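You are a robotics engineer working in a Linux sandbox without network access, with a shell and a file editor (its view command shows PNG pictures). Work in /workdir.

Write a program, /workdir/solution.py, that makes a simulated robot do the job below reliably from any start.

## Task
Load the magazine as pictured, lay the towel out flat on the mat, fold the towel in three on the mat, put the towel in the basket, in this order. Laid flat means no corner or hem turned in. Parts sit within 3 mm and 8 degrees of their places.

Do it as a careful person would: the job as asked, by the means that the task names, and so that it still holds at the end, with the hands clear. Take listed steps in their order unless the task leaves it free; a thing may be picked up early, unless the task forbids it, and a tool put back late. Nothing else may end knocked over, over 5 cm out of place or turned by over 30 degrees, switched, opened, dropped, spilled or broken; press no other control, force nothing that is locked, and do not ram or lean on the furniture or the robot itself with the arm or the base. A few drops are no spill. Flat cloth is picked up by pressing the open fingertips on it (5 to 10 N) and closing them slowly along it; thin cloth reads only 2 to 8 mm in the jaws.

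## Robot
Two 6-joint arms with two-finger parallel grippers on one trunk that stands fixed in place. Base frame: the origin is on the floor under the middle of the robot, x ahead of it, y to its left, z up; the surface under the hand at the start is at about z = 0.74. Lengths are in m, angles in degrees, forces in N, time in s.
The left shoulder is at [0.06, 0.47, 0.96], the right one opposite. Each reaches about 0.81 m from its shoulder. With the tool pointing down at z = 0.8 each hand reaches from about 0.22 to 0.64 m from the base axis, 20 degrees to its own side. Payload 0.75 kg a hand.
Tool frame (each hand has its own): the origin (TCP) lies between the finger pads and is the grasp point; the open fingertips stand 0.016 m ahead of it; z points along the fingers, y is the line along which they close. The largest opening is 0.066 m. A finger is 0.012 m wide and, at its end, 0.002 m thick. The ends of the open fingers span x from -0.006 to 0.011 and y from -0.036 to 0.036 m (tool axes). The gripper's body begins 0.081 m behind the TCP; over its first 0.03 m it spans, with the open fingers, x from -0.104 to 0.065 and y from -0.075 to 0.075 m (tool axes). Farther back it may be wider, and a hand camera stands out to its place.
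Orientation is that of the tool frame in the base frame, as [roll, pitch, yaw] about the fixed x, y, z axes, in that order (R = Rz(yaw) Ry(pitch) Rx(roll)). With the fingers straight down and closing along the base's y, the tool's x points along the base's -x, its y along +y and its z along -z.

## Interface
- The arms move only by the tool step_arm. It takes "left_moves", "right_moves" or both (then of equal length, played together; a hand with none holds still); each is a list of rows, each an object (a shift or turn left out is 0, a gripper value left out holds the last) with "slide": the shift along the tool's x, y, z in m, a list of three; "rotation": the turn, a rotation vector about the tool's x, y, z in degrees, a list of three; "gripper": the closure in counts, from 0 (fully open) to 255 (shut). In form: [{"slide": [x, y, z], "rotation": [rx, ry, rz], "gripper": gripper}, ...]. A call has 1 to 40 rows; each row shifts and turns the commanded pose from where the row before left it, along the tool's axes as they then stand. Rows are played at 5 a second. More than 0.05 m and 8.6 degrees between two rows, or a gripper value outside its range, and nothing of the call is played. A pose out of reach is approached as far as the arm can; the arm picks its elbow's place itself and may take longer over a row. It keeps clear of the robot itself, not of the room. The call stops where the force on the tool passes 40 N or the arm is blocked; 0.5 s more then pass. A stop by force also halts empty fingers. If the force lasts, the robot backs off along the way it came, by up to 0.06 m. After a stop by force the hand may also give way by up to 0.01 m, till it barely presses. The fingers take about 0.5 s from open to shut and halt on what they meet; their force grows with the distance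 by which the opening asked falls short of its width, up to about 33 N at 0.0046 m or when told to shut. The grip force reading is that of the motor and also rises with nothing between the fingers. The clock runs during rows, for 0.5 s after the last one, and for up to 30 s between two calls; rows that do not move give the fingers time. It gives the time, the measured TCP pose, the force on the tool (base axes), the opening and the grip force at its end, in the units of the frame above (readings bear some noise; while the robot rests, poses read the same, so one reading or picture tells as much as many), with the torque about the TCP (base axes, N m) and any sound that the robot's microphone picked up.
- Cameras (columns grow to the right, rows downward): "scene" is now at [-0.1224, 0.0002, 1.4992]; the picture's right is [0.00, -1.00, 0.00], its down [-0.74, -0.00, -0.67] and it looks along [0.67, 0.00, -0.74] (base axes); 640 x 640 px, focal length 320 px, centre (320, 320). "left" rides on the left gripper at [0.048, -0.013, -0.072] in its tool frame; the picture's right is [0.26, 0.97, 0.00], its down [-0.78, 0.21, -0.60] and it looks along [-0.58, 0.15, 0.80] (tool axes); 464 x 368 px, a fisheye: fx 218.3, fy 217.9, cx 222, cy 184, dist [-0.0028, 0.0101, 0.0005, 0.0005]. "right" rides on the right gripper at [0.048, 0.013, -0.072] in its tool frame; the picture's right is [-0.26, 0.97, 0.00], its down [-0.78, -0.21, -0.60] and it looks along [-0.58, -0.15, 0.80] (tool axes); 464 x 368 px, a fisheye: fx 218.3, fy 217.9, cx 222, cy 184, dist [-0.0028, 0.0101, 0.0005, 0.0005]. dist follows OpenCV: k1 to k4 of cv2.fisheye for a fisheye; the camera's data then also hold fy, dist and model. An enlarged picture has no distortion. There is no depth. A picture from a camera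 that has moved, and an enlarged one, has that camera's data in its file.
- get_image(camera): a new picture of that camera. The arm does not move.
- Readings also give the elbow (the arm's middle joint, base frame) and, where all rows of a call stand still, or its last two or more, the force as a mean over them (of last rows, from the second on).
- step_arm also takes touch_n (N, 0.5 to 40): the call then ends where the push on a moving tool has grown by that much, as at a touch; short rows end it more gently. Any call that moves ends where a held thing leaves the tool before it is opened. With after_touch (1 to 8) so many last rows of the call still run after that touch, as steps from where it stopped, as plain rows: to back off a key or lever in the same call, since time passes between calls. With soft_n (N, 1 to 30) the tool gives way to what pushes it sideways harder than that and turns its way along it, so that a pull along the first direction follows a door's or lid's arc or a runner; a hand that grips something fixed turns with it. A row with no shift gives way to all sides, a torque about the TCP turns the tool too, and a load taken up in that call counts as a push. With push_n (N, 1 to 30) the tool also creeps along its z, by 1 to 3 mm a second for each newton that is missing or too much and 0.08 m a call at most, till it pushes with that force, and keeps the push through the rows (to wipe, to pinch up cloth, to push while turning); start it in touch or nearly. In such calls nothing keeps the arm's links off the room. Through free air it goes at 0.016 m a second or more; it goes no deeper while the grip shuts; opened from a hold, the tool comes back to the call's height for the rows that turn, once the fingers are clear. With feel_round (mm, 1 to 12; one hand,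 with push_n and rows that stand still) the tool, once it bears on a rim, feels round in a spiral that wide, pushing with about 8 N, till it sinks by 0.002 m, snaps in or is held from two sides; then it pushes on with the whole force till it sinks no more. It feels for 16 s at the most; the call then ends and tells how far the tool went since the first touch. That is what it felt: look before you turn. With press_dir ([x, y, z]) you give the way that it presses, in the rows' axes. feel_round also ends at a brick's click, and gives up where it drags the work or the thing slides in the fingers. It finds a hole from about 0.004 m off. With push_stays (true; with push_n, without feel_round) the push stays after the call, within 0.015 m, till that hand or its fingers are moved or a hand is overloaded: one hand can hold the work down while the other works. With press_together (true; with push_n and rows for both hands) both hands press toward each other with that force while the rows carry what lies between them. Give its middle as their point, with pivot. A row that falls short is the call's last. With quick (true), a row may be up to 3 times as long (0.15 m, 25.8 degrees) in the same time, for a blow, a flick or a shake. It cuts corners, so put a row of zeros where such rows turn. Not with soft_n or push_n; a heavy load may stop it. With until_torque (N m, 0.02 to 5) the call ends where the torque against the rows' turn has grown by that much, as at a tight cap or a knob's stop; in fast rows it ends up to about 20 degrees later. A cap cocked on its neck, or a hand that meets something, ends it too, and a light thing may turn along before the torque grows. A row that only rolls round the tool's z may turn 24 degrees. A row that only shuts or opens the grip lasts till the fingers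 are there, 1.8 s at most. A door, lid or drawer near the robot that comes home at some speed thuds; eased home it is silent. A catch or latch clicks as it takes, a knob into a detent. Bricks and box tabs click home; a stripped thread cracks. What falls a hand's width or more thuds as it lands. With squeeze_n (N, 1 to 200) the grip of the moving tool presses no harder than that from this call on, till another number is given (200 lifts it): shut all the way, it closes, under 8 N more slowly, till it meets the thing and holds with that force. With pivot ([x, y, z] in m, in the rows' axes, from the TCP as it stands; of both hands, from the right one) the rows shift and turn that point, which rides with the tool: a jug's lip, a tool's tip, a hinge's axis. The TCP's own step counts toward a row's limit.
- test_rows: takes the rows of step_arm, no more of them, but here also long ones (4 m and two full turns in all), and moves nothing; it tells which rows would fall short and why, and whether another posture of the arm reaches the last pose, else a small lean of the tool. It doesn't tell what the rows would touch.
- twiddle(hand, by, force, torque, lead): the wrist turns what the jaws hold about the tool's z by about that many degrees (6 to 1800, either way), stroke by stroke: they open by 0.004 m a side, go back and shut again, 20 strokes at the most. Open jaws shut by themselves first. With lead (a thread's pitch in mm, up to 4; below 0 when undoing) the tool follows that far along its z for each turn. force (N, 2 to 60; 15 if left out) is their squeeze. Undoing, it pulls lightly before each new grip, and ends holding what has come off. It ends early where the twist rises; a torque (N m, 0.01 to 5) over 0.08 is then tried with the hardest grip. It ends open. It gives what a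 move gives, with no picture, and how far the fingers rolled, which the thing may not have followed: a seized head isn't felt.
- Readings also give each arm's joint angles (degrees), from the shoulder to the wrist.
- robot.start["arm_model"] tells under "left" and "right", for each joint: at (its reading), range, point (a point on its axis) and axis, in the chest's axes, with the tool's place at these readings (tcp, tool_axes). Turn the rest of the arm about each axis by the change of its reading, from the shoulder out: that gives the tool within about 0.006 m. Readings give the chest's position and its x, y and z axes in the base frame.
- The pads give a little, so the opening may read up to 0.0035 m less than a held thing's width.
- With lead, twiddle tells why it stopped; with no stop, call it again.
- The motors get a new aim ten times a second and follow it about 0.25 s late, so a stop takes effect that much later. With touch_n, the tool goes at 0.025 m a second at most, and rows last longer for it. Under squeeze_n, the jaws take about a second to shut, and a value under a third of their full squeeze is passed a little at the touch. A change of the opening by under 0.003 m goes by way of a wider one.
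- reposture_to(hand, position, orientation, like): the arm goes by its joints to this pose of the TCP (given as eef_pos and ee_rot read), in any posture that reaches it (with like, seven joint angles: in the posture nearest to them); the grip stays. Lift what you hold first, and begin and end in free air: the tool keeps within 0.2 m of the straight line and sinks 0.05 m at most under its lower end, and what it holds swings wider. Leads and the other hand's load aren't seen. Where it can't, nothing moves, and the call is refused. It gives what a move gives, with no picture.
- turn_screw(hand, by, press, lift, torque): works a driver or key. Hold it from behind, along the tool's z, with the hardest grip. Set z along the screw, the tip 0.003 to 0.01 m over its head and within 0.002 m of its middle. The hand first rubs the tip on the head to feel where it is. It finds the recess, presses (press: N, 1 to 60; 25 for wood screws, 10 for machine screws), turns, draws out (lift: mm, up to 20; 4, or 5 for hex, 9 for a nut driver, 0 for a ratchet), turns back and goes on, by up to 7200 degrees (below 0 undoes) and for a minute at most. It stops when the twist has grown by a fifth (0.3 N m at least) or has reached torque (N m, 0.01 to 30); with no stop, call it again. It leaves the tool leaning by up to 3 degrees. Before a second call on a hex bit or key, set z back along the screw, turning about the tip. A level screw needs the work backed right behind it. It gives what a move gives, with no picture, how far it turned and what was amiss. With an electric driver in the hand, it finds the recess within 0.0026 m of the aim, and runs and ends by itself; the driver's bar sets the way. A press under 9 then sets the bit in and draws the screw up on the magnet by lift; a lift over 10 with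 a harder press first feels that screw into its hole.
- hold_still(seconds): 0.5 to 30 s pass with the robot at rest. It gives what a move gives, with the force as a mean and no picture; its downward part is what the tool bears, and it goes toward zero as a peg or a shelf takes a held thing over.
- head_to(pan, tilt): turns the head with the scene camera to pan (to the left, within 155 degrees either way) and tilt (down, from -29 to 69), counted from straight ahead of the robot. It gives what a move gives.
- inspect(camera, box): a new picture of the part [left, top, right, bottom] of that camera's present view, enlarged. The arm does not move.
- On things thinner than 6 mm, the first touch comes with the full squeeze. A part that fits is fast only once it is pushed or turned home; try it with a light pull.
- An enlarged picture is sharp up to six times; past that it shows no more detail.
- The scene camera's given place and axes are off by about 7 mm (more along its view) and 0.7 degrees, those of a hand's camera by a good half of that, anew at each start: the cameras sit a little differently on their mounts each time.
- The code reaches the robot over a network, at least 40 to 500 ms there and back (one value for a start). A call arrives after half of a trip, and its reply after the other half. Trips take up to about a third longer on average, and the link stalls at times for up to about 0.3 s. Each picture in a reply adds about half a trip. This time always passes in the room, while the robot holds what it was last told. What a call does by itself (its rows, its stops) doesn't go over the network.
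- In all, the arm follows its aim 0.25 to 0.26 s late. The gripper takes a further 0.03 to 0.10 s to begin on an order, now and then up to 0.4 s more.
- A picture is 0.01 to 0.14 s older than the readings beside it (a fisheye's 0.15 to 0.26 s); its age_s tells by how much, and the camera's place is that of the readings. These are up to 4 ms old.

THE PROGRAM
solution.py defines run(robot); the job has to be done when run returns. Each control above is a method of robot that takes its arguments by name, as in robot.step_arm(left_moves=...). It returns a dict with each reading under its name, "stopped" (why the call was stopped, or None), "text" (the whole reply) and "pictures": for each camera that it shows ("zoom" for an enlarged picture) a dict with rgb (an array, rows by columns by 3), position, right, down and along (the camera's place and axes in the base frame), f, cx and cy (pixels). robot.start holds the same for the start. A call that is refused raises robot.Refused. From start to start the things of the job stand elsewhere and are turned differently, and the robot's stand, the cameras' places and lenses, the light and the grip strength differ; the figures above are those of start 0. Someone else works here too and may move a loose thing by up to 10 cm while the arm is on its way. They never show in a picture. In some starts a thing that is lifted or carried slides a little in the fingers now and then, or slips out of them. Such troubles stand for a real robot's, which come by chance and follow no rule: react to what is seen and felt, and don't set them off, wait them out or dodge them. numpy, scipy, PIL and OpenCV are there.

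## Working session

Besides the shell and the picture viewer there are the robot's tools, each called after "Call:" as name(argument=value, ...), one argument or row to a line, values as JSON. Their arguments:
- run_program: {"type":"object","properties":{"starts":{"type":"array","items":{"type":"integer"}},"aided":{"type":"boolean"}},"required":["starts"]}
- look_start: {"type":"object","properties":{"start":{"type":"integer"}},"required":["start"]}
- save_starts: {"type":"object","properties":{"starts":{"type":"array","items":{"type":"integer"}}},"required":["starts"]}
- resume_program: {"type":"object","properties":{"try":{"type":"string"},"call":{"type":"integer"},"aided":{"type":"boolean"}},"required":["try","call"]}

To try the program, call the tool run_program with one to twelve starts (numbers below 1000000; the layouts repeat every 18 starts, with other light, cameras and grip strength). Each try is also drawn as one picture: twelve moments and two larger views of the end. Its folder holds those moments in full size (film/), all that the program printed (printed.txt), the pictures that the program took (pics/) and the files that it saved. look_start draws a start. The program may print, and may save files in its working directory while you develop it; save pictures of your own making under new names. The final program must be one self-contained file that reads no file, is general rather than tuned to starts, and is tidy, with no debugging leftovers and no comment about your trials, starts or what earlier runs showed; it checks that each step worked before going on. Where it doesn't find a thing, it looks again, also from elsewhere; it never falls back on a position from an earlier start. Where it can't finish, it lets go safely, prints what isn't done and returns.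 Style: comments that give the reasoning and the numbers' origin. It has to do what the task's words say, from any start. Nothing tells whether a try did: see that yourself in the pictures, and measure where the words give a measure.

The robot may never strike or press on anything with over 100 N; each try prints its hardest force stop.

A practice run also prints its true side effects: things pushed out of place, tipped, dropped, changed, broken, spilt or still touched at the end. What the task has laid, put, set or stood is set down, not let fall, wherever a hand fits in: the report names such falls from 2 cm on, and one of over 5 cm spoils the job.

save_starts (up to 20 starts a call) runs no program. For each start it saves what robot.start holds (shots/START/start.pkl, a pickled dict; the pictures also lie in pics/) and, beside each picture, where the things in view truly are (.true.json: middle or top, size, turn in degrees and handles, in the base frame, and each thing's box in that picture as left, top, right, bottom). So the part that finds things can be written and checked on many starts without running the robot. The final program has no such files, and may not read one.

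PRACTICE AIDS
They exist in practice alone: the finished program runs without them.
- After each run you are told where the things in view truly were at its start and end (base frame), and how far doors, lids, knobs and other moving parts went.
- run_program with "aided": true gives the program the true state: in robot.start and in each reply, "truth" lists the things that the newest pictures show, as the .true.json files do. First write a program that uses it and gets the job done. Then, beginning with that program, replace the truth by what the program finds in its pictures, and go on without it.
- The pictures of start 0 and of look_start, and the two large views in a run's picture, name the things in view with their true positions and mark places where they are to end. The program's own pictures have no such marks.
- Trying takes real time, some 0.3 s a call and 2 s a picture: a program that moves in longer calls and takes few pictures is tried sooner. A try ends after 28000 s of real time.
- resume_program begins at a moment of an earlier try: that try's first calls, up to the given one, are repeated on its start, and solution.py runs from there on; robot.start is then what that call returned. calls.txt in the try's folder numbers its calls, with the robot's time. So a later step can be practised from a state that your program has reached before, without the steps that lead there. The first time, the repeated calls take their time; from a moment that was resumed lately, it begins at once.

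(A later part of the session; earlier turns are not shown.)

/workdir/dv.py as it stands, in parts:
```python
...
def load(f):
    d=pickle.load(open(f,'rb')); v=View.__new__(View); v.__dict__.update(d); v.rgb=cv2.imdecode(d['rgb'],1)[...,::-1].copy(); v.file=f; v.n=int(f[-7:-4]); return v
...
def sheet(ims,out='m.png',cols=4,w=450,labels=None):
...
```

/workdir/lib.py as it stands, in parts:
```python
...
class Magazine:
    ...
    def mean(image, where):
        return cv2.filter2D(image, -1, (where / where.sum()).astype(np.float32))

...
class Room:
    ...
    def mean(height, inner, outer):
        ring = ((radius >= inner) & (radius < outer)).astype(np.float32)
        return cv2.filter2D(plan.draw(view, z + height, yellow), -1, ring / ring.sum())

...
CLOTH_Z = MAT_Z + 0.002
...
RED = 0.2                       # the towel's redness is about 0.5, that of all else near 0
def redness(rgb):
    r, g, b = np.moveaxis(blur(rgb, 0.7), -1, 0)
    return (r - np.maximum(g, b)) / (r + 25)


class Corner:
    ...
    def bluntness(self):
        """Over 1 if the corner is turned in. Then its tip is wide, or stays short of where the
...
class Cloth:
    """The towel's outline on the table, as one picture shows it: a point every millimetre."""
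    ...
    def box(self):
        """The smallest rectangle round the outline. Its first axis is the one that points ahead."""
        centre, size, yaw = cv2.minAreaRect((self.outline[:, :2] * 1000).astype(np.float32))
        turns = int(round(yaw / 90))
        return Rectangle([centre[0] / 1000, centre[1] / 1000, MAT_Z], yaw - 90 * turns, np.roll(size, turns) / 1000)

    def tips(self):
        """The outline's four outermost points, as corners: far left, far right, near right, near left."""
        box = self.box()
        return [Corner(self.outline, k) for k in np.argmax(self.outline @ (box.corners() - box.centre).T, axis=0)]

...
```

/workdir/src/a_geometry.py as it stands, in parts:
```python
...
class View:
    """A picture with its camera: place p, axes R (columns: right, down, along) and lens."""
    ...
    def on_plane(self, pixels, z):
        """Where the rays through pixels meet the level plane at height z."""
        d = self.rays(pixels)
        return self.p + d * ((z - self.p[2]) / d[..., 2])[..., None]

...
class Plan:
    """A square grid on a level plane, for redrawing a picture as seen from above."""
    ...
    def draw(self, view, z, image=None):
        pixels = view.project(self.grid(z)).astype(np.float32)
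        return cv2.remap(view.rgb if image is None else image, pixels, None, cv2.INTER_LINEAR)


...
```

Call:
run_program(
  starts=[103,104,105,106,107,108,109,110,111,112,113,114],
)

```text
start 103: the program ran to its end; ended at 1038 s after 659 calls; force stops 0; side effects: none; picture: runs/056_start103/film.png
truly, at the start (base frame, m): plain weld tip middle [0.327, 0.13, 0.751], turned -5.0 degrees; plain weld tip middle [0.309, 0.097, 0.751], turned -179.0 degrees; plain weld tip middle [0.265, 0.093, 0.751], turned 104.0 degrees; plain weld tip middle [0.402, 0.14, 0.751], turned 13.0 degrees; plain weld tip middle [0.274, 0.33, 0.751], turned -8.0 degrees; coated weld tip middle [0.313, 0.203, 0.751], turned 104.0 degrees; coated weld tip middle [0.376, 0.38, 0.751], turned -167.0 degrees; coated weld tip middle [0.413, 0.425, 0.751], turned -134.0 degrees; coated weld tip middle [0.287, 0.148, 0.751], turned -38.0 degrees; coated weld tip middle [0.577, 0.396, 0.751], turned 135.0 degrees; magazine cover middle [0.477, 0.321, 0.75], turned 6.0 degrees; towel middle [0.359, -0.432, 0.758], its own corners [[0.395, -0.408, 0.741], [0.41, -0.512, 0.758], [0.318, -0.554, 0.752], [0.333, -0.335, 0.741]], 33% lying open; mat top [0.42, -0.125, 0.744], turned -90.0 degrees; basket top [0.57, -0.549, 0.744], turned -99.0 degrees
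truly, at the end (base frame, m): plain weld tip middle [0.49, 0.209, 0.775], turned -5.0 degrees; plain weld tip middle [0.518, 0.2, 0.775], turned -149.0 degrees; plain weld tip middle [0.445, 0.176, 0.775], turned 102.0 degrees; plain weld tip middle [0.535, 0.176, 0.775], turned 13.0 degrees; plain weld tip middle [0.463, 0.2, 0.775], turned -7.0 degrees; coated weld tip middle [0.49, 0.115, 0.775], turned 135.0 degrees; coated weld tip middle [0.445, 0.147, 0.775], turned 164.0 degrees; coated weld tip middle [0.462, 0.124, 0.775], turned -165.0 degrees; coated weld tip middle [0.535, 0.147, 0.775], turned -23.0 degrees; coated weld tip middle [0.518, 0.124, 0.775], turned 119.0 degrees; magazine cover middle [0.49, 0.162, 0.798], turned 6.0 degrees; towel middle [0.57, -0.543, 0.749], its own corners [[0.621, -0.407, 0.758], [0.583, -0.69, 0.751], [0.498, -0.66, 0.745], [0.568, -0.387, 0.752]], 36% lying open; mat top [0.42, -0.125, 0.744], turned -90.0 degrees; basket top [0.57, -0.549, 0.744], turned -99.0 degrees
All four steps are done.

start 104: the program ran to its end; ended at 760 s after 433 calls; force stops 0; side effects: none; picture: runs/056_start104/film.png
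truly, at the start (base frame, m): plain weld tip middle [0.318, 0.16, 0.751], turned -127.0 degrees; plain weld tip middle [0.36, 0.315, 0.751], turned 39.0 degrees; plain weld tip middle [0.544, 0.253, 0.751], turned 90.0 degrees; plain weld tip middle [0.325, 0.225, 0.751], turned -168.0 degrees; plain weld tip middle [0.368, 0.136, 0.751], turned 161.0 degrees; coated weld tip middle [0.266, 0.185, 0.751], turned 94.0 degrees; coated weld tip middle [0.345, 0.371, 0.751], turned 133.0 degrees; coated weld tip middle [0.233, 0.246, 0.751], turned -44.0 degrees; coated weld tip middle [0.25, 0.124, 0.751], turned 116.0 degrees; coated weld tip middle [0.418, 0.078, 0.751], turned 28.0 degrees; magazine cover middle [0.536, 0.406, 0.75], turned -4.0 degrees; towel middle [0.358, -0.502, 0.757], its own corners [[0.39, -0.454, 0.749], [0.408, -0.581, 0.741], [0.414, -0.606, 0.742], [0.264, -0.425, 0.744]], 32% lying open; mat top [0.42, -0.125, 0.744], turned -90.0 degrees; basket top [0.696, -0.384, 0.744], turned -110.0 degrees; leaflet middle [0.725, 0.106, 0.873], turned -94.0 degrees
truly, at the end (base frame, m): plain weld tip middle [0.517, 0.2, 0.775], turned 176.0 degrees; coated weld tip middle [0.49, 0.115, 0.775], turned 124.0 degrees; coated weld tip middle [0.462, 0.124, 0.775], turned 122.0 degrees; coated weld tip middle [0.446, 0.148, 0.775], turned 46.0 degrees; coated weld tip middle [0.534, 0.148, 0.775], turned 116.0 degrees; coated weld tip middle [0.517, 0.124, 0.775], turned 73.0 degrees; magazine cover middle [0.49, 0.162, 0.798], turned -19.0 degrees; towel middle [0.691, -0.392, 0.751], its own corners [[0.731, -0.257, 0.75], [0.66, -0.512, 0.78], [0.604, -0.499, 0.745], [0.765, -0.256, 0.745]], 29% lying open; mat top [0.42, -0.125, 0.744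], turned -90.0 degrees; basket top [0.696, -0.384, 0.744], turned -110.0 degrees
All four steps are done.

start 105: the program ran to its end; ended at 1995 s after 1157 calls; force stops 1, the hardest at 40 N; side effects: none; picture: runs/056_start105/film.png
truly, at the start (base frame, m): plain weld tip middle [0.416, 0.276, 0.751], turned 77.0 degrees; plain weld tip middle [0.362, 0.316, 0.751], turned -92.0 degrees; plain weld tip middle [0.465, 0.21, 0.751], turned -135.0 degrees; plain weld tip middle [0.457, 0.267, 0.751], turned -119.0 degrees; coated weld tip middle [0.36, 0.534, 0.751], turned 97.0 degrees; coated weld tip middle [0.523, 0.372, 0.751], turned 76.0 degrees; coated weld tip middle [0.519, 0.409, 0.751], turned 34.0 degrees; coated weld tip middle [0.427, 0.452, 0.751], turned 135.0 degrees; coated weld tip middle [0.433, 0.348, 0.751], turned 72.0 degrees; magazine cover middle [0.558, 0.552, 0.75], turned 118.0 degrees; towel middle [0.486, -0.307, 0.755], its own corners [[0.479, -0.284, 0.741], [0.524, -0.386, 0.752], [0.493, -0.429, 0.767], [0.398, -0.186, 0.747]], 31% lying open; mat top [0.52, -0.025, 0.744], turned -90.0 degrees; basket top [0.686, -0.422, 0.744], turned -110.0 degrees
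truly, at the end (base frame, m): plain weld tip middle [0.618, 0.3, 0.775], turned -135.0 degrees; magazine cover middle [0.59, 0.262, 0.798], turned 99.0 degrees; towel middle [0.499, -0.028, 0.746], its own corners [[0.583, 0.126, 0.749], [0.354, 0.103, 0.747], [0.369, -0.182, 0.745], [0.615, -0.151, 0.766]], 90% lying open; mat top [0.52, -0.025, 0.744], turned -90.0 degrees; basket top [0.686, -0.422, 0.744], turned -110.0 degrees
Trying again, as no corner of the towel is in the left hand's reach.
Trying again, as a move was cut short (stopped in row 2 (left hand): the force on the tool passed its limit at 40 N (the readings are from after the stop); the commanded pose is now the measured one).
Giving up, as the towel would not lie flat.
Not done: lay the towel flat; fold the towel in three; put the towel in the basket.

start 106: the program ran to its end; ended at 895 s after 560 calls; force stops 0; side effects: none; picture: runs/056_start106/film.png
truly, at the start (base frame, m): plain weld tip middle [0.454, 0.174, 0.751], turned 103.0 degrees; plain weld tip middle [0.366, 0.259, 0.751], turned 112.0 degrees; plain weld tip middle [0.347, 0.199, 0.751], turned 166.0 degrees; plain weld tip middle [0.39, 0.201, 0.751], turned 4.0 degrees; plain weld tip middle [0.472, 0.321, 0.751], turned -178.0 degrees; coated weld tip middle [0.325, 0.145, 0.751], turned -131.0 degrees; coated weld tip middle [0.44, 0.216, 0.751], turned 79.0 degrees; coated weld tip middle [0.33, 0.42, 0.751], turned 175.0 degrees; coated weld tip middle [0.461, 0.272, 0.751], turned -91.0 degrees; coated weld tip middle [0.594, 0.322, 0.751], turned 77.0 degrees; magazine cover middle [0.529, 0.496, 0.75], turned -38.0 degrees; towel middle [0.425, -0.426, 0.759], its own corners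 [[0.422, -0.411, 0.741], [0.453, -0.508, 0.761], [0.386, -0.546, 0.741], [0.391, -0.309, 0.742]], 32% lying open; mat top [0.47, -0.075, 0.744], turned -90.0 degrees; basket top [0.751, -0.405, 0.744], turned -65.0 degrees
truly, at the end (base frame, m): plain weld tip middle [0.584, 0.226, 0.775], turned 104.0 degrees; plain weld tip middle [0.512, 0.25, 0.775], turned -163.0 degrees; plain weld tip middle [0.54, 0.259, 0.775], turned 19.0 degrees; coated weld tip middle [0.512, 0.174, 0.775], turned -109.0 degrees; magazine cover middle [0.54, 0.212, 0.798], turned -68.0 degrees; towel middle [0.751, -0.428, 0.748], its own corners [[0.674, -0.295, 0.746], [0.765, -0.572, 0.745], [0.845, -0.544, 0.754], [0.731, -0.28, 0.761]], 36% lying open; mat top [0.47, -0.075, 0.744], turned -90.0 degrees; basket top [0.75, -0.404, 0.744], turned -66.0 degrees
All four steps are done.

start 107: the program ran to its end; ended at 1133 s after 588 calls; force stops 0; side effects: none; picture: runs/056_start107/film.png
truly, at the start (base frame, m): plain weld tip middle [0.292, 0.269, 0.751], turned -113.0 degrees; plain weld tip middle [0.407, 0.136, 0.751], turned 141.0 degrees; plain weld tip middle [0.25, 0.337, 0.751], turned 139.0 degrees; plain weld tip middle [0.226, 0.111, 0.751], turned -94.0 degrees; plain weld tip middle [0.574, 0.177, 0.751], turned 163.0 degrees; coated weld tip middle [0.336, 0.263, 0.751], turned 178.0 degrees; coated weld tip middle [0.263, 0.171, 0.751], turned 49.0 degrees; coated weld tip middle [0.29, 0.209, 0.751], turned -46.0 degrees; coated weld tip middle [0.528, 0.327, 0.751], turned -6.0 degrees; coated weld tip middle [0.404, 0.195, 0.751], turned 30.0 degrees; magazine cover middle [0.422, 0.467, 0.75], turned -69.0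 degrees; towel middle [0.329, -0.49, 0.76], its own corners [[0.324, -0.488, 0.741], [0.338, -0.573, 0.741], [0.339, -0.609, 0.743], [0.281, -0.401, 0.741]], 30% lying open; mat top [0.42, -0.125, 0.744], turned -90.0 degrees; basket top [0.575, -0.555, 0.744], turned -75.0 degrees; basket middle [0.575, -0.555, 0.76], turned -75.0 degrees
truly, at the end (base frame, m): plain weld tip middle [0.462, 0.2, 0.775], turned -66.0 degrees; plain weld tip middle [0.518, 0.201, 0.775], turned 126.0 degrees; plain weld tip middle [0.445, 0.177, 0.775], turned 139.0 degrees; plain weld tip middle [0.49, 0.209, 0.775], turned -78.0 degrees; plain weld tip middle [0.534, 0.177, 0.775], turned 148.0 degrees; coated weld tip middle [0.445, 0.147, 0.775], turned 178.0 degrees; coated weld tip middle [0.49, 0.115, 0.775], turned 80.0 degrees; coated weld tip middle [0.462, 0.124, 0.775], turned -47.0 degrees; coated weld tip middle [0.534, 0.147, 0.775], turned -36.0 degrees; coated weld tip middle [0.517, 0.124, 0.775], turned 30.0 degrees; magazine cover middle [0.49, 0.162, 0.798], turned -87.0 degrees; towel middle [0.571, -0.554, 0.749], its own corners [[0.577, -0.409, 0.759], [0.644, -0.684, 0.765], [0.567, -0.697, 0.747], [0.492, -0.419, 0.745]], 33% lying open; mat top [0.42, -0.125, 0.744], turned -90.0 degrees; basket top [0.575, -0.555, 0.744], turned -75.0 degrees
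All four steps are done.

start 108: the program ran to its end; ended at 840 s after 452 calls; force stops 0; side effects: none; picture: runs/056_start108/film.png
truly, at the start (base frame, m): plain weld tip middle [0.448, 0.213, 0.751], turned 18.0 degrees; plain weld tip middle [0.494, 0.366, 0.751], turned -99.0 degrees; plain weld tip middle [0.407, 0.33, 0.751], turned 72.0 degrees; plain weld tip middle [0.455, 0.5, 0.751], turned 86.0 degrees; plain weld tip middle [0.417, 0.292, 0.751], turned 19.0 degrees; coated weld tip middle [0.507, 0.184, 0.751], turned -117.0 degrees; coated weld tip middle [0.344, 0.35, 0.751], turned -109.0 degrees; coated weld tip middle [0.396, 0.485, 0.751], turned -16.0 degrees; coated weld tip middle [0.432, 0.372, 0.751], turned 55.0 degrees; coated weld tip middle [0.478, 0.319, 0.751], turned 169.0 degrees; magazine cover middle [0.62, 0.415, 0.75], turned 9.0 degrees; towel middle [0.464, -0.33, 0.759], its own corners [[0.489, -0.303, 0.741], [0.511, -0.411, 0.741], [0.496, -0.441, 0.748], [0.361, -0.245, 0.741]], 35% lying open; mat top [0.52, -0.025, 0.744], turned -90.0 degrees; basket top [0.672, -0.422, 0.744], turned -93.0 degrees
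truly, at the end (base frame, m): plain weld tip middle [0.634, 0.276, 0.775], turned 34.0 degrees; plain weld tip middle [0.562, 0.3, 0.775], turned 19.0 degrees; coated weld tip middle [0.635, 0.247, 0.775], turned -116.0 degrees; magazine cover middle [0.59, 0.262, 0.798], turned 9.0 degrees; towel middle [0.663, -0.425, 0.748], its own corners [[0.615, -0.277, 0.748], [0.716, -0.303, 0.757], [0.692, -0.571, 0.758], [0.621, -0.565, 0.745]], 36% lying open; mat top [0.52, -0.025, 0.744], turned -90.0 degrees; basket top [0.672, -0.422, 0.744], turned -93.0 degrees
All four steps are done.

start 109: the program ran to its end; ended at 572 s after 390 calls; force stops 0; side effects: none; picture: runs/056_start109/film.png
truly, at the start (base frame, m): plain weld tip middle [0.4, 0.258, 0.751], turned 65.0 degrees; plain weld tip middle [0.288, 0.26, 0.751], turned 141.0 degrees; plain weld tip middle [0.398, 0.2, 0.751], turned -165.0 degrees; plain weld tip middle [0.334, 0.504, 0.751], turned -12.0 degrees; plain weld tip middle [0.36, 0.211, 0.751], turned 131.0 degrees; coated weld tip middle [0.41, 0.501, 0.751], turned 39.0 degrees; coated weld tip middle [0.351, 0.316, 0.751], turned 142.0 degrees; coated weld tip middle [0.31, 0.56, 0.751], turned -12.0 degrees; coated weld tip middle [0.367, 0.451, 0.751], turned 69.0 degrees; coated weld tip middle [0.277, 0.199, 0.751], turned 178.0 degrees; magazine cover middle [0.528, 0.396, 0.75], turned -57.0 degrees; towel middle [0.36, -0.33, 0.757], its own corners [[0.392, -0.277, 0.755], [0.42, -0.413, 0.741], [0.398, -0.365, 0.764], [0.282, -0.239, 0.741]], 28% lying open; mat top [0.42, -0.025, 0.744], turned -90.0 degrees; basket top [0.679, -0.298, 0.744], turned -115.0 degrees; basket middle [0.679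, -0.298, 0.76], turned -115.0 degrees
truly, at the end (base frame, m): plain weld tip middle [0.535, 0.276, 0.775], turned -166.0 degrees; plain weld tip middle [0.49, 0.309, 0.775], turned 154.0 degrees; coated weld tip middle [0.517, 0.224, 0.775], turned 8.0 degrees; coated weld tip middle [0.535, 0.247, 0.775], turned 178.0 degrees; magazine cover middle [0.49, 0.262, 0.798], turned -71.0 degrees; towel middle [0.674, -0.304, 0.752], its own corners [[0.793, -0.227, 0.746], [0.722, -0.16, 0.746], [0.584, -0.399, 0.746], [0.662, -0.424, 0.757]], 35% lying open; mat top [0.42, -0.025, 0.744], turned -90.0 degrees; basket top [0.679, -0.298, 0.744], turned -115.0 degrees
All four steps are done.

start 110: the program ran to its end; ended at 1249 s after 657 calls; force stops 0; side effects: none; picture: runs/056_start110/film.png
truly, at the start (base frame, m): plain weld tip middle [0.353, 0.07, 0.751], turned 127.0 degrees; plain weld tip middle [0.391, 0.183, 0.751], turned -98.0 degrees; plain weld tip middle [0.344, 0.342, 0.751], turned -110.0 degrees; plain weld tip middle [0.34, 0.113, 0.751], turned 18.0 degrees; plain weld tip middle [0.462, 0.268, 0.751], turned 86.0 degrees; coated weld tip middle [0.299, 0.155, 0.751], turned 98.0 degrees; coated weld tip middle [0.442, 0.042, 0.751], turned -164.0 degrees; coated weld tip middle [0.31, 0.06, 0.751], turned -6.0 degrees; coated weld tip middle [0.344, 0.159, 0.751], turned 90.0 degrees; coated weld tip middle [0.615, 0.192, 0.751], turned 85.0 degrees; magazine cover middle [0.57, 0.309, 0.75], turned 13.0 degrees; towel middle [0.374, -0.55, 0.758], its own corners [[0.439, -0.538, 0.741], [0.385, -0.653, 0.742], [0.353, -0.672, 0.768], [0.353, -0.489, 0.741]], 34% lying open; mat top [0.47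, -0.175, 0.744], turned -90.0 degrees; basket top [0.651, -0.55, 0.744], turned -95.0 degrees
truly, at the end (base frame, m): plain weld tip middle [0.584, 0.127, 0.775], turned 127.0 degrees; plain weld tip middle [0.495, 0.127, 0.775], turned -99.0 degrees; plain weld tip middle [0.512, 0.15, 0.775], turned -110.0 degrees; coated weld tip middle [0.495, 0.098, 0.775], turned 99.0 degrees; coated weld tip middle [0.584, 0.097, 0.775], turned -165.0 degrees; coated weld tip middle [0.54, 0.065, 0.775], turned 10.0 degrees; coated weld tip middle [0.512, 0.074, 0.775], turned 106.0 degrees; magazine cover middle [0.54, 0.112, 0.798], turned 7.0 degrees; towel middle [0.634, -0.555, 0.751], its own corners [[0.617, -0.402, 0.75], [0.59, -0.691, 0.745], [0.67, -0.686, 0.76], [0.681, -0.429, 0.754]], 31% lying open; mat top [0.47, -0.175, 0.744], turned -90.0 degrees; basket top [0.651, -0.55, 0.744], turned -95.0 degrees
All four steps are done.

start 111: the program ran to its end; ended at 3025 s after 1497 calls; force stops 0; side effects: none; picture: runs/056_start111/film.png
truly, at the start (base frame, m): plain weld tip middle [0.277, 0.416, 0.751], turned 130.0 degrees; plain weld tip middle [0.435, 0.277, 0.751], turned 61.0 degrees; plain weld tip middle [0.351, 0.239, 0.751], turned 175.0 degrees; plain weld tip middle [0.413, 0.113, 0.751], turned -146.0 degrees; plain weld tip middle [0.443, 0.503, 0.751], turned 48.0 degrees; coated weld tip middle [0.597, 0.302, 0.751], turned -82.0 degrees; coated weld tip middle [0.312, 0.184, 0.751], turned 35.0 degrees; coated weld tip middle [0.333, 0.367, 0.751], turned -130.0 degrees; coated weld tip middle [0.54, 0.347, 0.751], turned -92.0 degrees; coated weld tip middle [0.379, 0.183, 0.751], turned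 -144.0 degrees; magazine cover middle [0.583, 0.434, 0.75], turned 178.0 degrees; towel middle [0.388, -0.435, 0.759], its own corners [[0.42, -0.399, 0.743], [0.448, -0.516, 0.741], [0.439, -0.53, 0.748], [0.251, -0.4, 0.741]], 36% lying open; mat top [0.47, -0.075, 0.744], turned -90.0 degrees; basket top [0.676, -0.469, 0.744], turned -106.0 degrees
truly, at the end (base frame, m): plain weld tip middle [0.512, 0.25, 0.775], turned -169.0 degrees; plain weld tip middle [0.584, 0.227, 0.775], turned -130.0 degrees; coated weld tip middle [0.512, 0.174, 0.775], turned 35.0 degrees; coated weld tip middle [0.54, 0.164, 0.775], turned -114.0 degrees; magazine cover middle [0.54, 0.212, 0.798], turned 163.0 degrees; towel middle [0.658, -0.472, 0.75], its own corners [[0.663, -0.317, 0.745], [0.713, -0.365, 0.762], [0.666, -0.608, 0.758], [0.587, -0.59, 0.745]], 34% lying open; mat top [0.47, -0.075, 0.744], turned -90.0 degrees; basket top [0.676, -0.469, 0.744], turned -106.0 degrees
All four steps are done.

start 112: the program ran to its end; ended at 907 s after 559 calls; force stops 0; side effects: none; picture: runs/056_start112/film.png
truly, at the start (base frame, m): plain weld tip middle [0.481, 0.337, 0.751], turned -141.0 degrees; plain weld tip middle [0.431, 0.247, 0.751], turned 91.0 degrees; plain weld tip middle [0.353, 0.518, 0.751], turned -9.0 degrees; plain weld tip middle [0.606, 0.483, 0.751], turned -155.0 degrees; plain weld tip middle [0.369, 0.361, 0.751], turned 0.0 degrees; coated weld tip middle [0.643, 0.438, 0.751], turned -155.0 degrees; coated weld tip middle [0.434, 0.323, 0.751], turned 5.0 degrees; coated weld tip middle [0.469, 0.423, 0.751], turned -52.0 degrees; coated weld tip middle [0.489, 0.287, 0.751], turned 59.0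 degrees; coated weld tip middle [0.368, 0.271, 0.751], turned -109.0 degrees; magazine cover middle [0.56, 0.587, 0.75], turned 166.0 degrees; towel middle [0.433, -0.29, 0.757], its own corners [[0.434, -0.263, 0.741], [0.479, -0.368, 0.741], [0.487, -0.38, 0.785], [0.339, -0.237, 0.741]], 31% lying open; mat top [0.52, 0.025, 0.744], turned -90.0 degrees; basket top [0.756, -0.368, 0.744], turned -97.0 degrees
truly, at the end (base frame, m): plain weld tip middle [0.617, 0.35, 0.775], turned -140.0 degrees; plain weld tip middle [0.59, 0.359, 0.775], turned 106.0 degrees; plain weld tip middle [0.634, 0.326, 0.775], turned -169.0 degrees; coated weld tip middle [0.635, 0.297, 0.775], turned -155.0 degrees; coated weld tip middle [0.618, 0.274, 0.775], turned 61.0 degrees; coated weld tip middle [0.545, 0.298, 0.775], turned -94.0 degrees; magazine cover middle [0.59, 0.312, 0.798], turned 135.0 degrees; towel middle [0.755, -0.381, 0.748], its own corners [[0.725, -0.231, 0.745], [0.811, -0.244, 0.753], [0.768, -0.528, 0.757], [0.696, -0.513, 0.753]], 35% lying open; mat top [0.52, 0.025, 0.744], turned -90.0 degrees; basket top [0.756, -0.368, 0.744], turned -97.0 degrees
Trying again, as the towel's corner is not where it was.
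All four steps are done.

start 113: the program ran to its end; ended at 861 s after 498 calls; force stops 0; side effects: none; picture: runs/056_start113/film.png
truly, at the start (base frame, m): plain weld tip middle [0.389, 0.132, 0.751], turned -145.0 degrees; plain weld tip middle [0.304, 0.164, 0.751], turned 139.0 degrees; plain weld tip middle [0.282, 0.103, 0.751], turned 98.0 degrees; plain weld tip middle [0.272, 0.254, 0.751], turned -67.0 degrees; plain weld tip middle [0.345, 0.192, 0.751], turned 173.0 degrees; coated weld tip middle [0.348, 0.143, 0.751], turned -19.0 degrees; coated weld tip middle [0.336, 0.352, 0.751], turned 48.0 degrees; coated weld tip middle [0.281, 0.217, 0.751], turned 81.0 degrees; coated weld tip middle [0.283, 0.3, 0.751], turned -116.0 degrees; coated weld tip middle [0.33, 0.31, 0.751], turned 51.0 degrees; magazine cover middle [0.489, 0.378, 0.75], turned -173.0 degrees; towel middle [0.385, -0.507, 0.76], its own corners [[0.385, -0.482, 0.741], [0.403, -0.596, 0.741], [0.406, -0.61, 0.743], [0.316, -0.433, 0.745]], 29% lying open; mat top [0.42, -0.125, 0.744], turned -90.0 degrees; basket top [0.564, -0.529, 0.744], turned -85.0 degrees; basket middle [0.564, -0.529, 0.76], turned -85.0 degrees; leaflet middle [0.762, 0.182, 0.873], turned -70.0 degrees
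truly, at the end (base frame, m): plain weld tip middle [0.534, 0.176, 0.775], turned -130.0 degrees; plain weld tip middle [0.49, 0.209, 0.775], turned 139.0 degrees; plain weld tip middle [0.462, 0.2, 0.775], turned 131.0 degrees; coated weld tip middle [0.534, 0.147, 0.775], turned -17.0 degrees; coated weld tip middle [0.462, 0.124, 0.775], turned 48.0 degrees; coated weld tip middle [0.517, 0.124, 0.775], turned 82.0 degrees; coated weld tip middle [0.445, 0.147, 0.775], turned -116.0 degrees; coated weld tip middle [0.49, 0.115, 0.775], turned 66.0 degrees; magazine cover middle [0.49, 0.162, 0.798], turned 173.0 degrees; towel middle [0.546, -0.547, 0.749], its own corners [[0.597, -0.679, 0.759], [0.528, -0.691, 0.745], [0.494, -0.402, 0.745], [0.573, -0.41, 0.752]], 35% lying open; mat top [0.42, -0.125, 0.744], turned -90.0 degrees; basket top [0.564, -0.529, 0.744], turned -85.0 degrees
All four steps are done.

start 114: the program ran to its end; ended at 700 s after 454 calls; force stops 0; side effects: none; picture: runs/056_start114/film.png
truly, at the start (base frame, m): plain weld tip middle [0.395, 0.219, 0.751], turned 137.0 degrees; plain weld tip middle [0.32, 0.125, 0.751], turned -45.0 degrees; plain weld tip middle [0.388, 0.084, 0.751], turned -39.0 degrees; plain weld tip middle [0.238, 0.161, 0.751], turned -84.0 degrees; plain weld tip middle [0.508, 0.467, 0.751], turned -45.0 degrees; coated weld tip middle [0.25, 0.276, 0.751], turned 167.0 degrees; coated weld tip middle [0.396, 0.126, 0.751], turned 166.0 degrees; coated weld tip middle [0.346, 0.245, 0.751], turned 176.0 degrees; coated weld tip middle [0.281, 0.197, 0.751], turned -66.0 degrees; coated weld tip middle [0.32, 0.281, 0.751], turned 34.0 degrees; magazine cover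 middle [0.471, 0.324, 0.75], turned -87.0 degrees; towel middle [0.328, -0.431, 0.756], its own corners [[0.328, -0.419, 0.741], [0.348, -0.516, 0.741], [0.354, -0.545, 0.762], [0.285, -0.374, 0.741]], 32% lying open; mat top [0.42, -0.125, 0.744], turned -90.0 degrees; basket top [0.61, -0.516, 0.744], turned -79.0 degrees; leaflet middle [0.732, 0.068, 0.873], turned -73.0 degrees
truly, at the end (base frame, m): plain weld tip middle [0.445, 0.176, 0.775], turned 137.0 degrees; plain weld tip middle [0.49, 0.209, 0.775], turned -46.0 degrees; plain weld tip middle [0.535, 0.176, 0.775], turned -23.0 degrees; plain weld tip middle [0.463, 0.2, 0.775], turned -84.0 degrees; coated weld tip middle [0.445, 0.147, 0.775], turned 167.0 degrees; coated weld tip middle [0.517, 0.124, 0.775], turned 167.0 degrees; coated weld tip middle [0.49, 0.114, 0.775], turned -36.0 degrees; coated weld tip middle [0.463, 0.124, 0.775], turned 31.0 degrees; magazine cover middle [0.49, 0.162, 0.798], turned -87.0 degrees; towel middle [0.604, -0.525, 0.748], its own corners [[0.678, -0.653, 0.755], [0.622, -0.379, 0.75], [0.546, -0.386, 0.745], [0.589, -0.673, 0.745]], 35% lying open; mat top [0.42, -0.125, 0.744], turned -90.0 degrees; basket top [0.61, -0.516, 0.744], turned -79.0 degrees
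All four steps are done.
```

```bash
cd /workdir && cmp solution.py runs/056_start114/solution.py && echo same && cp solution.py sol_056.py && rm -rf src_056 && cp -r src src_056; ls runs/056_start105 runs/056_start105/pics | head -20; cat runs/056_start105/pics/$(ls runs/056_start105/pics | grep zoom.json | tail -1); echo; sed -n '/^class View/,/^def sample/p' src/a_geometry.py | head -40; for s in 105 111 104; do ls runs/056_start$s/pics | grep -c zoom.png; done; tail -5 runs/056_start105/calls.txt
```

```text
same
runs/056_start105:
calls.txt
film
film.png
pics
printed.txt
solution.py

runs/056_start105/pics:
000_left.json
000_left.png
000_right.json
000_right.png
000_scene.json
000_scene.png
006_scene.json
006_scene.png
007_zoom.json
007_zoom.png
008_scene.json
{"position": [0.3912, 0.001, 0.8515], "right": [0.3339, 0.9407, -0.0598], "down": [0.5402, -0.1389, 0.83], "along": [0.7725, -0.3094, -0.5545], "f": 218.2, "cx": 229.4, "cy": 321.6, "age_s": 0.166}
class View:
    """A picture with its camera: place p, axes R (columns: right, down, along) and lens."""

    def __init__(self, picture):
        self.rgb = np.asarray(picture["rgb"], np.uint8)
        self.p = np.array(picture["position"], float)
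        u, _, vt = np.linalg.svd(np.array([picture[k] for k in ("right", "down", "along")], float).T)
        self.R = u @ vt
        self.f = np.array([picture["f"], picture.get("fy", picture["f"])], float)
        # The given centre counts from the picture's corner, arrays from the first pixel's middle.
        self.c = np.array([picture["cx"], picture["cy"]], float) - 0.5
        self.dist = picture["dist"] if picture.get("model") == "fisheye" else None

    def _stretch(self, angle):
        k, s = self.dist, angle * angle
        return 1 + s * (k[0] + s * (k[1] + s * (k[2] + s * k[3])))

    def project(self, points):
        q = (np.asarray(points, float) - self.p) @ self.R
        if self.dist is None:
            return self.c + self.f * q[..., :2] / np.maximum(q[..., 2:], 1e-4)
        r = np.maximum(norm(q[..., :2]), 1e-9)
        angle = np.arctan2(r, q[..., 2])
        return self.c + self.f * q[..., :2] * (angle * self._stretch(angle) / r)[..., None]

    def bearings(self, pixels):
        """Unit rays through pixels, in the camera's own axes."""
        m = (np.asarray(pixels, float) - self.c) / self.f
        if self.dist is None:
            return unit(np.concatenate([m, np.ones_like(m[..., :1])], -1))
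        r = np.maximum(norm(m), 1e-9)
        angle = r
        for _ in range(6):
            angle = r / self._stretch(angle)
        return np.concatenate([m * (np.sin(angle) / r)[..., None], np.cos(angle)[..., None]], -1)

    def rays(self, pixels):
        return self.bearings(pixels) @ self.R.T

    def on_plane(self, pixels, z):
122
134
58
1153 1983.0 s step_arm
1154 1984.2 s step_arm
1155 1989.2 s step_arm
1156 1990.1 s step_arm
1157 1995.4 s step_arm
```

```bash
cd /workdir && cat > t80.py <<'E'
from dv import *
import os,sys
def seen(run):
    """head zooms that follow a whole head picture (the towel looks)"""
    out=[]
    for j in sorted(glob.glob(f'runs/{run}/pics/*_zoom.json'),key=lambda f:int(os.path.basename(f).split('_')[0])):
        d=json.load(open(j)); n=int(os.path.basename(j).split('_')[0])
        if d['position'][2]<1.3 or not os.path.exists(f'runs/{run}/pics/{n-1:03d}_scene.json'): continue
        d['rgb']=cv2.imread(j[:-4]+'png')[...,::-1].copy(); v=View(d); v.n=n
        c=v.on_plane(np.array([[v.rgb.shape[1]/2,v.rgb.shape[0]/2]]),CLOTH_Z)[0]
        if (redness(v.rgb)>RED).mean()<0.05: continue
        try: v.cl=Cloth(v,c,0.3)
        except Trouble: continue
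        out.append(v)
    return out
if __name__=='__main__':
    I=[];L=[]
    for s in sys.argv[2:]:
        run=f'{sys.argv[1]}_start{s}'; V=seen(run)
        k=max(i for i,v in enumerate(V) if v.cl.share>0.8); f=V[k].cl
        print(s,len(V),'flat share %.3f'%f.share,'blunt',np.round([t.bluntness() for t in f.tips()],1),'folded',[np.round(v.cl.box().size,3).tolist() for v in V[k+1:]])
        for v in (V[k],V[min(k+1,len(V)-1)],V[-1]): I.append(v.rgb); L.append(f'{s} #{v.n}')
    sheet(I,cols=6,w=320,labels=L)
E
python3 t80.py 056 103 104 106 107 108 109 110 111 112 113 114; cat > t81.py <<'E'
from t80 import *
I=[];L=[]
for v in seen(sys.argv[1]):
    P=Plan(np.array([float(sys.argv[2]),float(sys.argv[3]),CLOTH_Z]),0.26,0.001); im=np.transpose(P.draw(v,CLOTH_Z),(1,0,2))[::-1,::-1]
    I.append(np.clip(im*1.2,0,255).astype(np.uint8)); L.append('#%d %.2f'%(v.n,v.cl.share))
sheet(I,out=sys.argv[4],cols=9,w=213,labels=L)
E
python3 t81.py 056_start105 0.52 -0.025 m2.png
```

```text
103 19 flat share 0.961 blunt [0.1 0.7 0.1 0.5] folded [[0.104, 0.303], [0.104, 0.309]]
104 9 flat share 0.976 blunt [0.2 0.8 0.4 0.3] folded [[0.107, 0.302], [0.105, 0.289]]
106 14 flat share 0.952 blunt [0.  0.4 0.1 0.1] folded [[0.105, 0.298], [0.097, 0.298]]
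107 16 flat share 0.978 blunt [0.2 0.1 0.1 0.1] folded [[0.11, 0.302], [0.107, 0.314]]
108 10 flat share 0.989 blunt [0.4 0.1 0.2 0.4] folded [[0.109, 0.301], [0.095, 0.305]]
109 7 flat share 0.953 blunt [0.2 0.1 0.1 0. ] folded [[0.106, 0.299], [0.11, 0.29]]
110 18 flat share 0.937 blunt [0.7 0.3 0.5 0. ] folded [[0.103, 0.3], [0.084, 0.308]]
111 54 flat share 0.982 blunt [1.2 0.6 0.2 0.3] folded [[0.115, 0.302], [0.096, 0.304]]
112 15 flat share 0.990 blunt [0.2 0.2 0.5 0.2] folded [[0.104, 0.303], [0.091, 0.297]]
113 12 flat share 0.976 blunt [0.8 0.4 0.5 0.1] folded [[0.099, 0.304], [0.093, 0.309]]
114 10 flat share 1.003 blunt [0.7 0.3 0.3 0.4] folded [[0.111, 0.305], [0.106, 0.318]]
```

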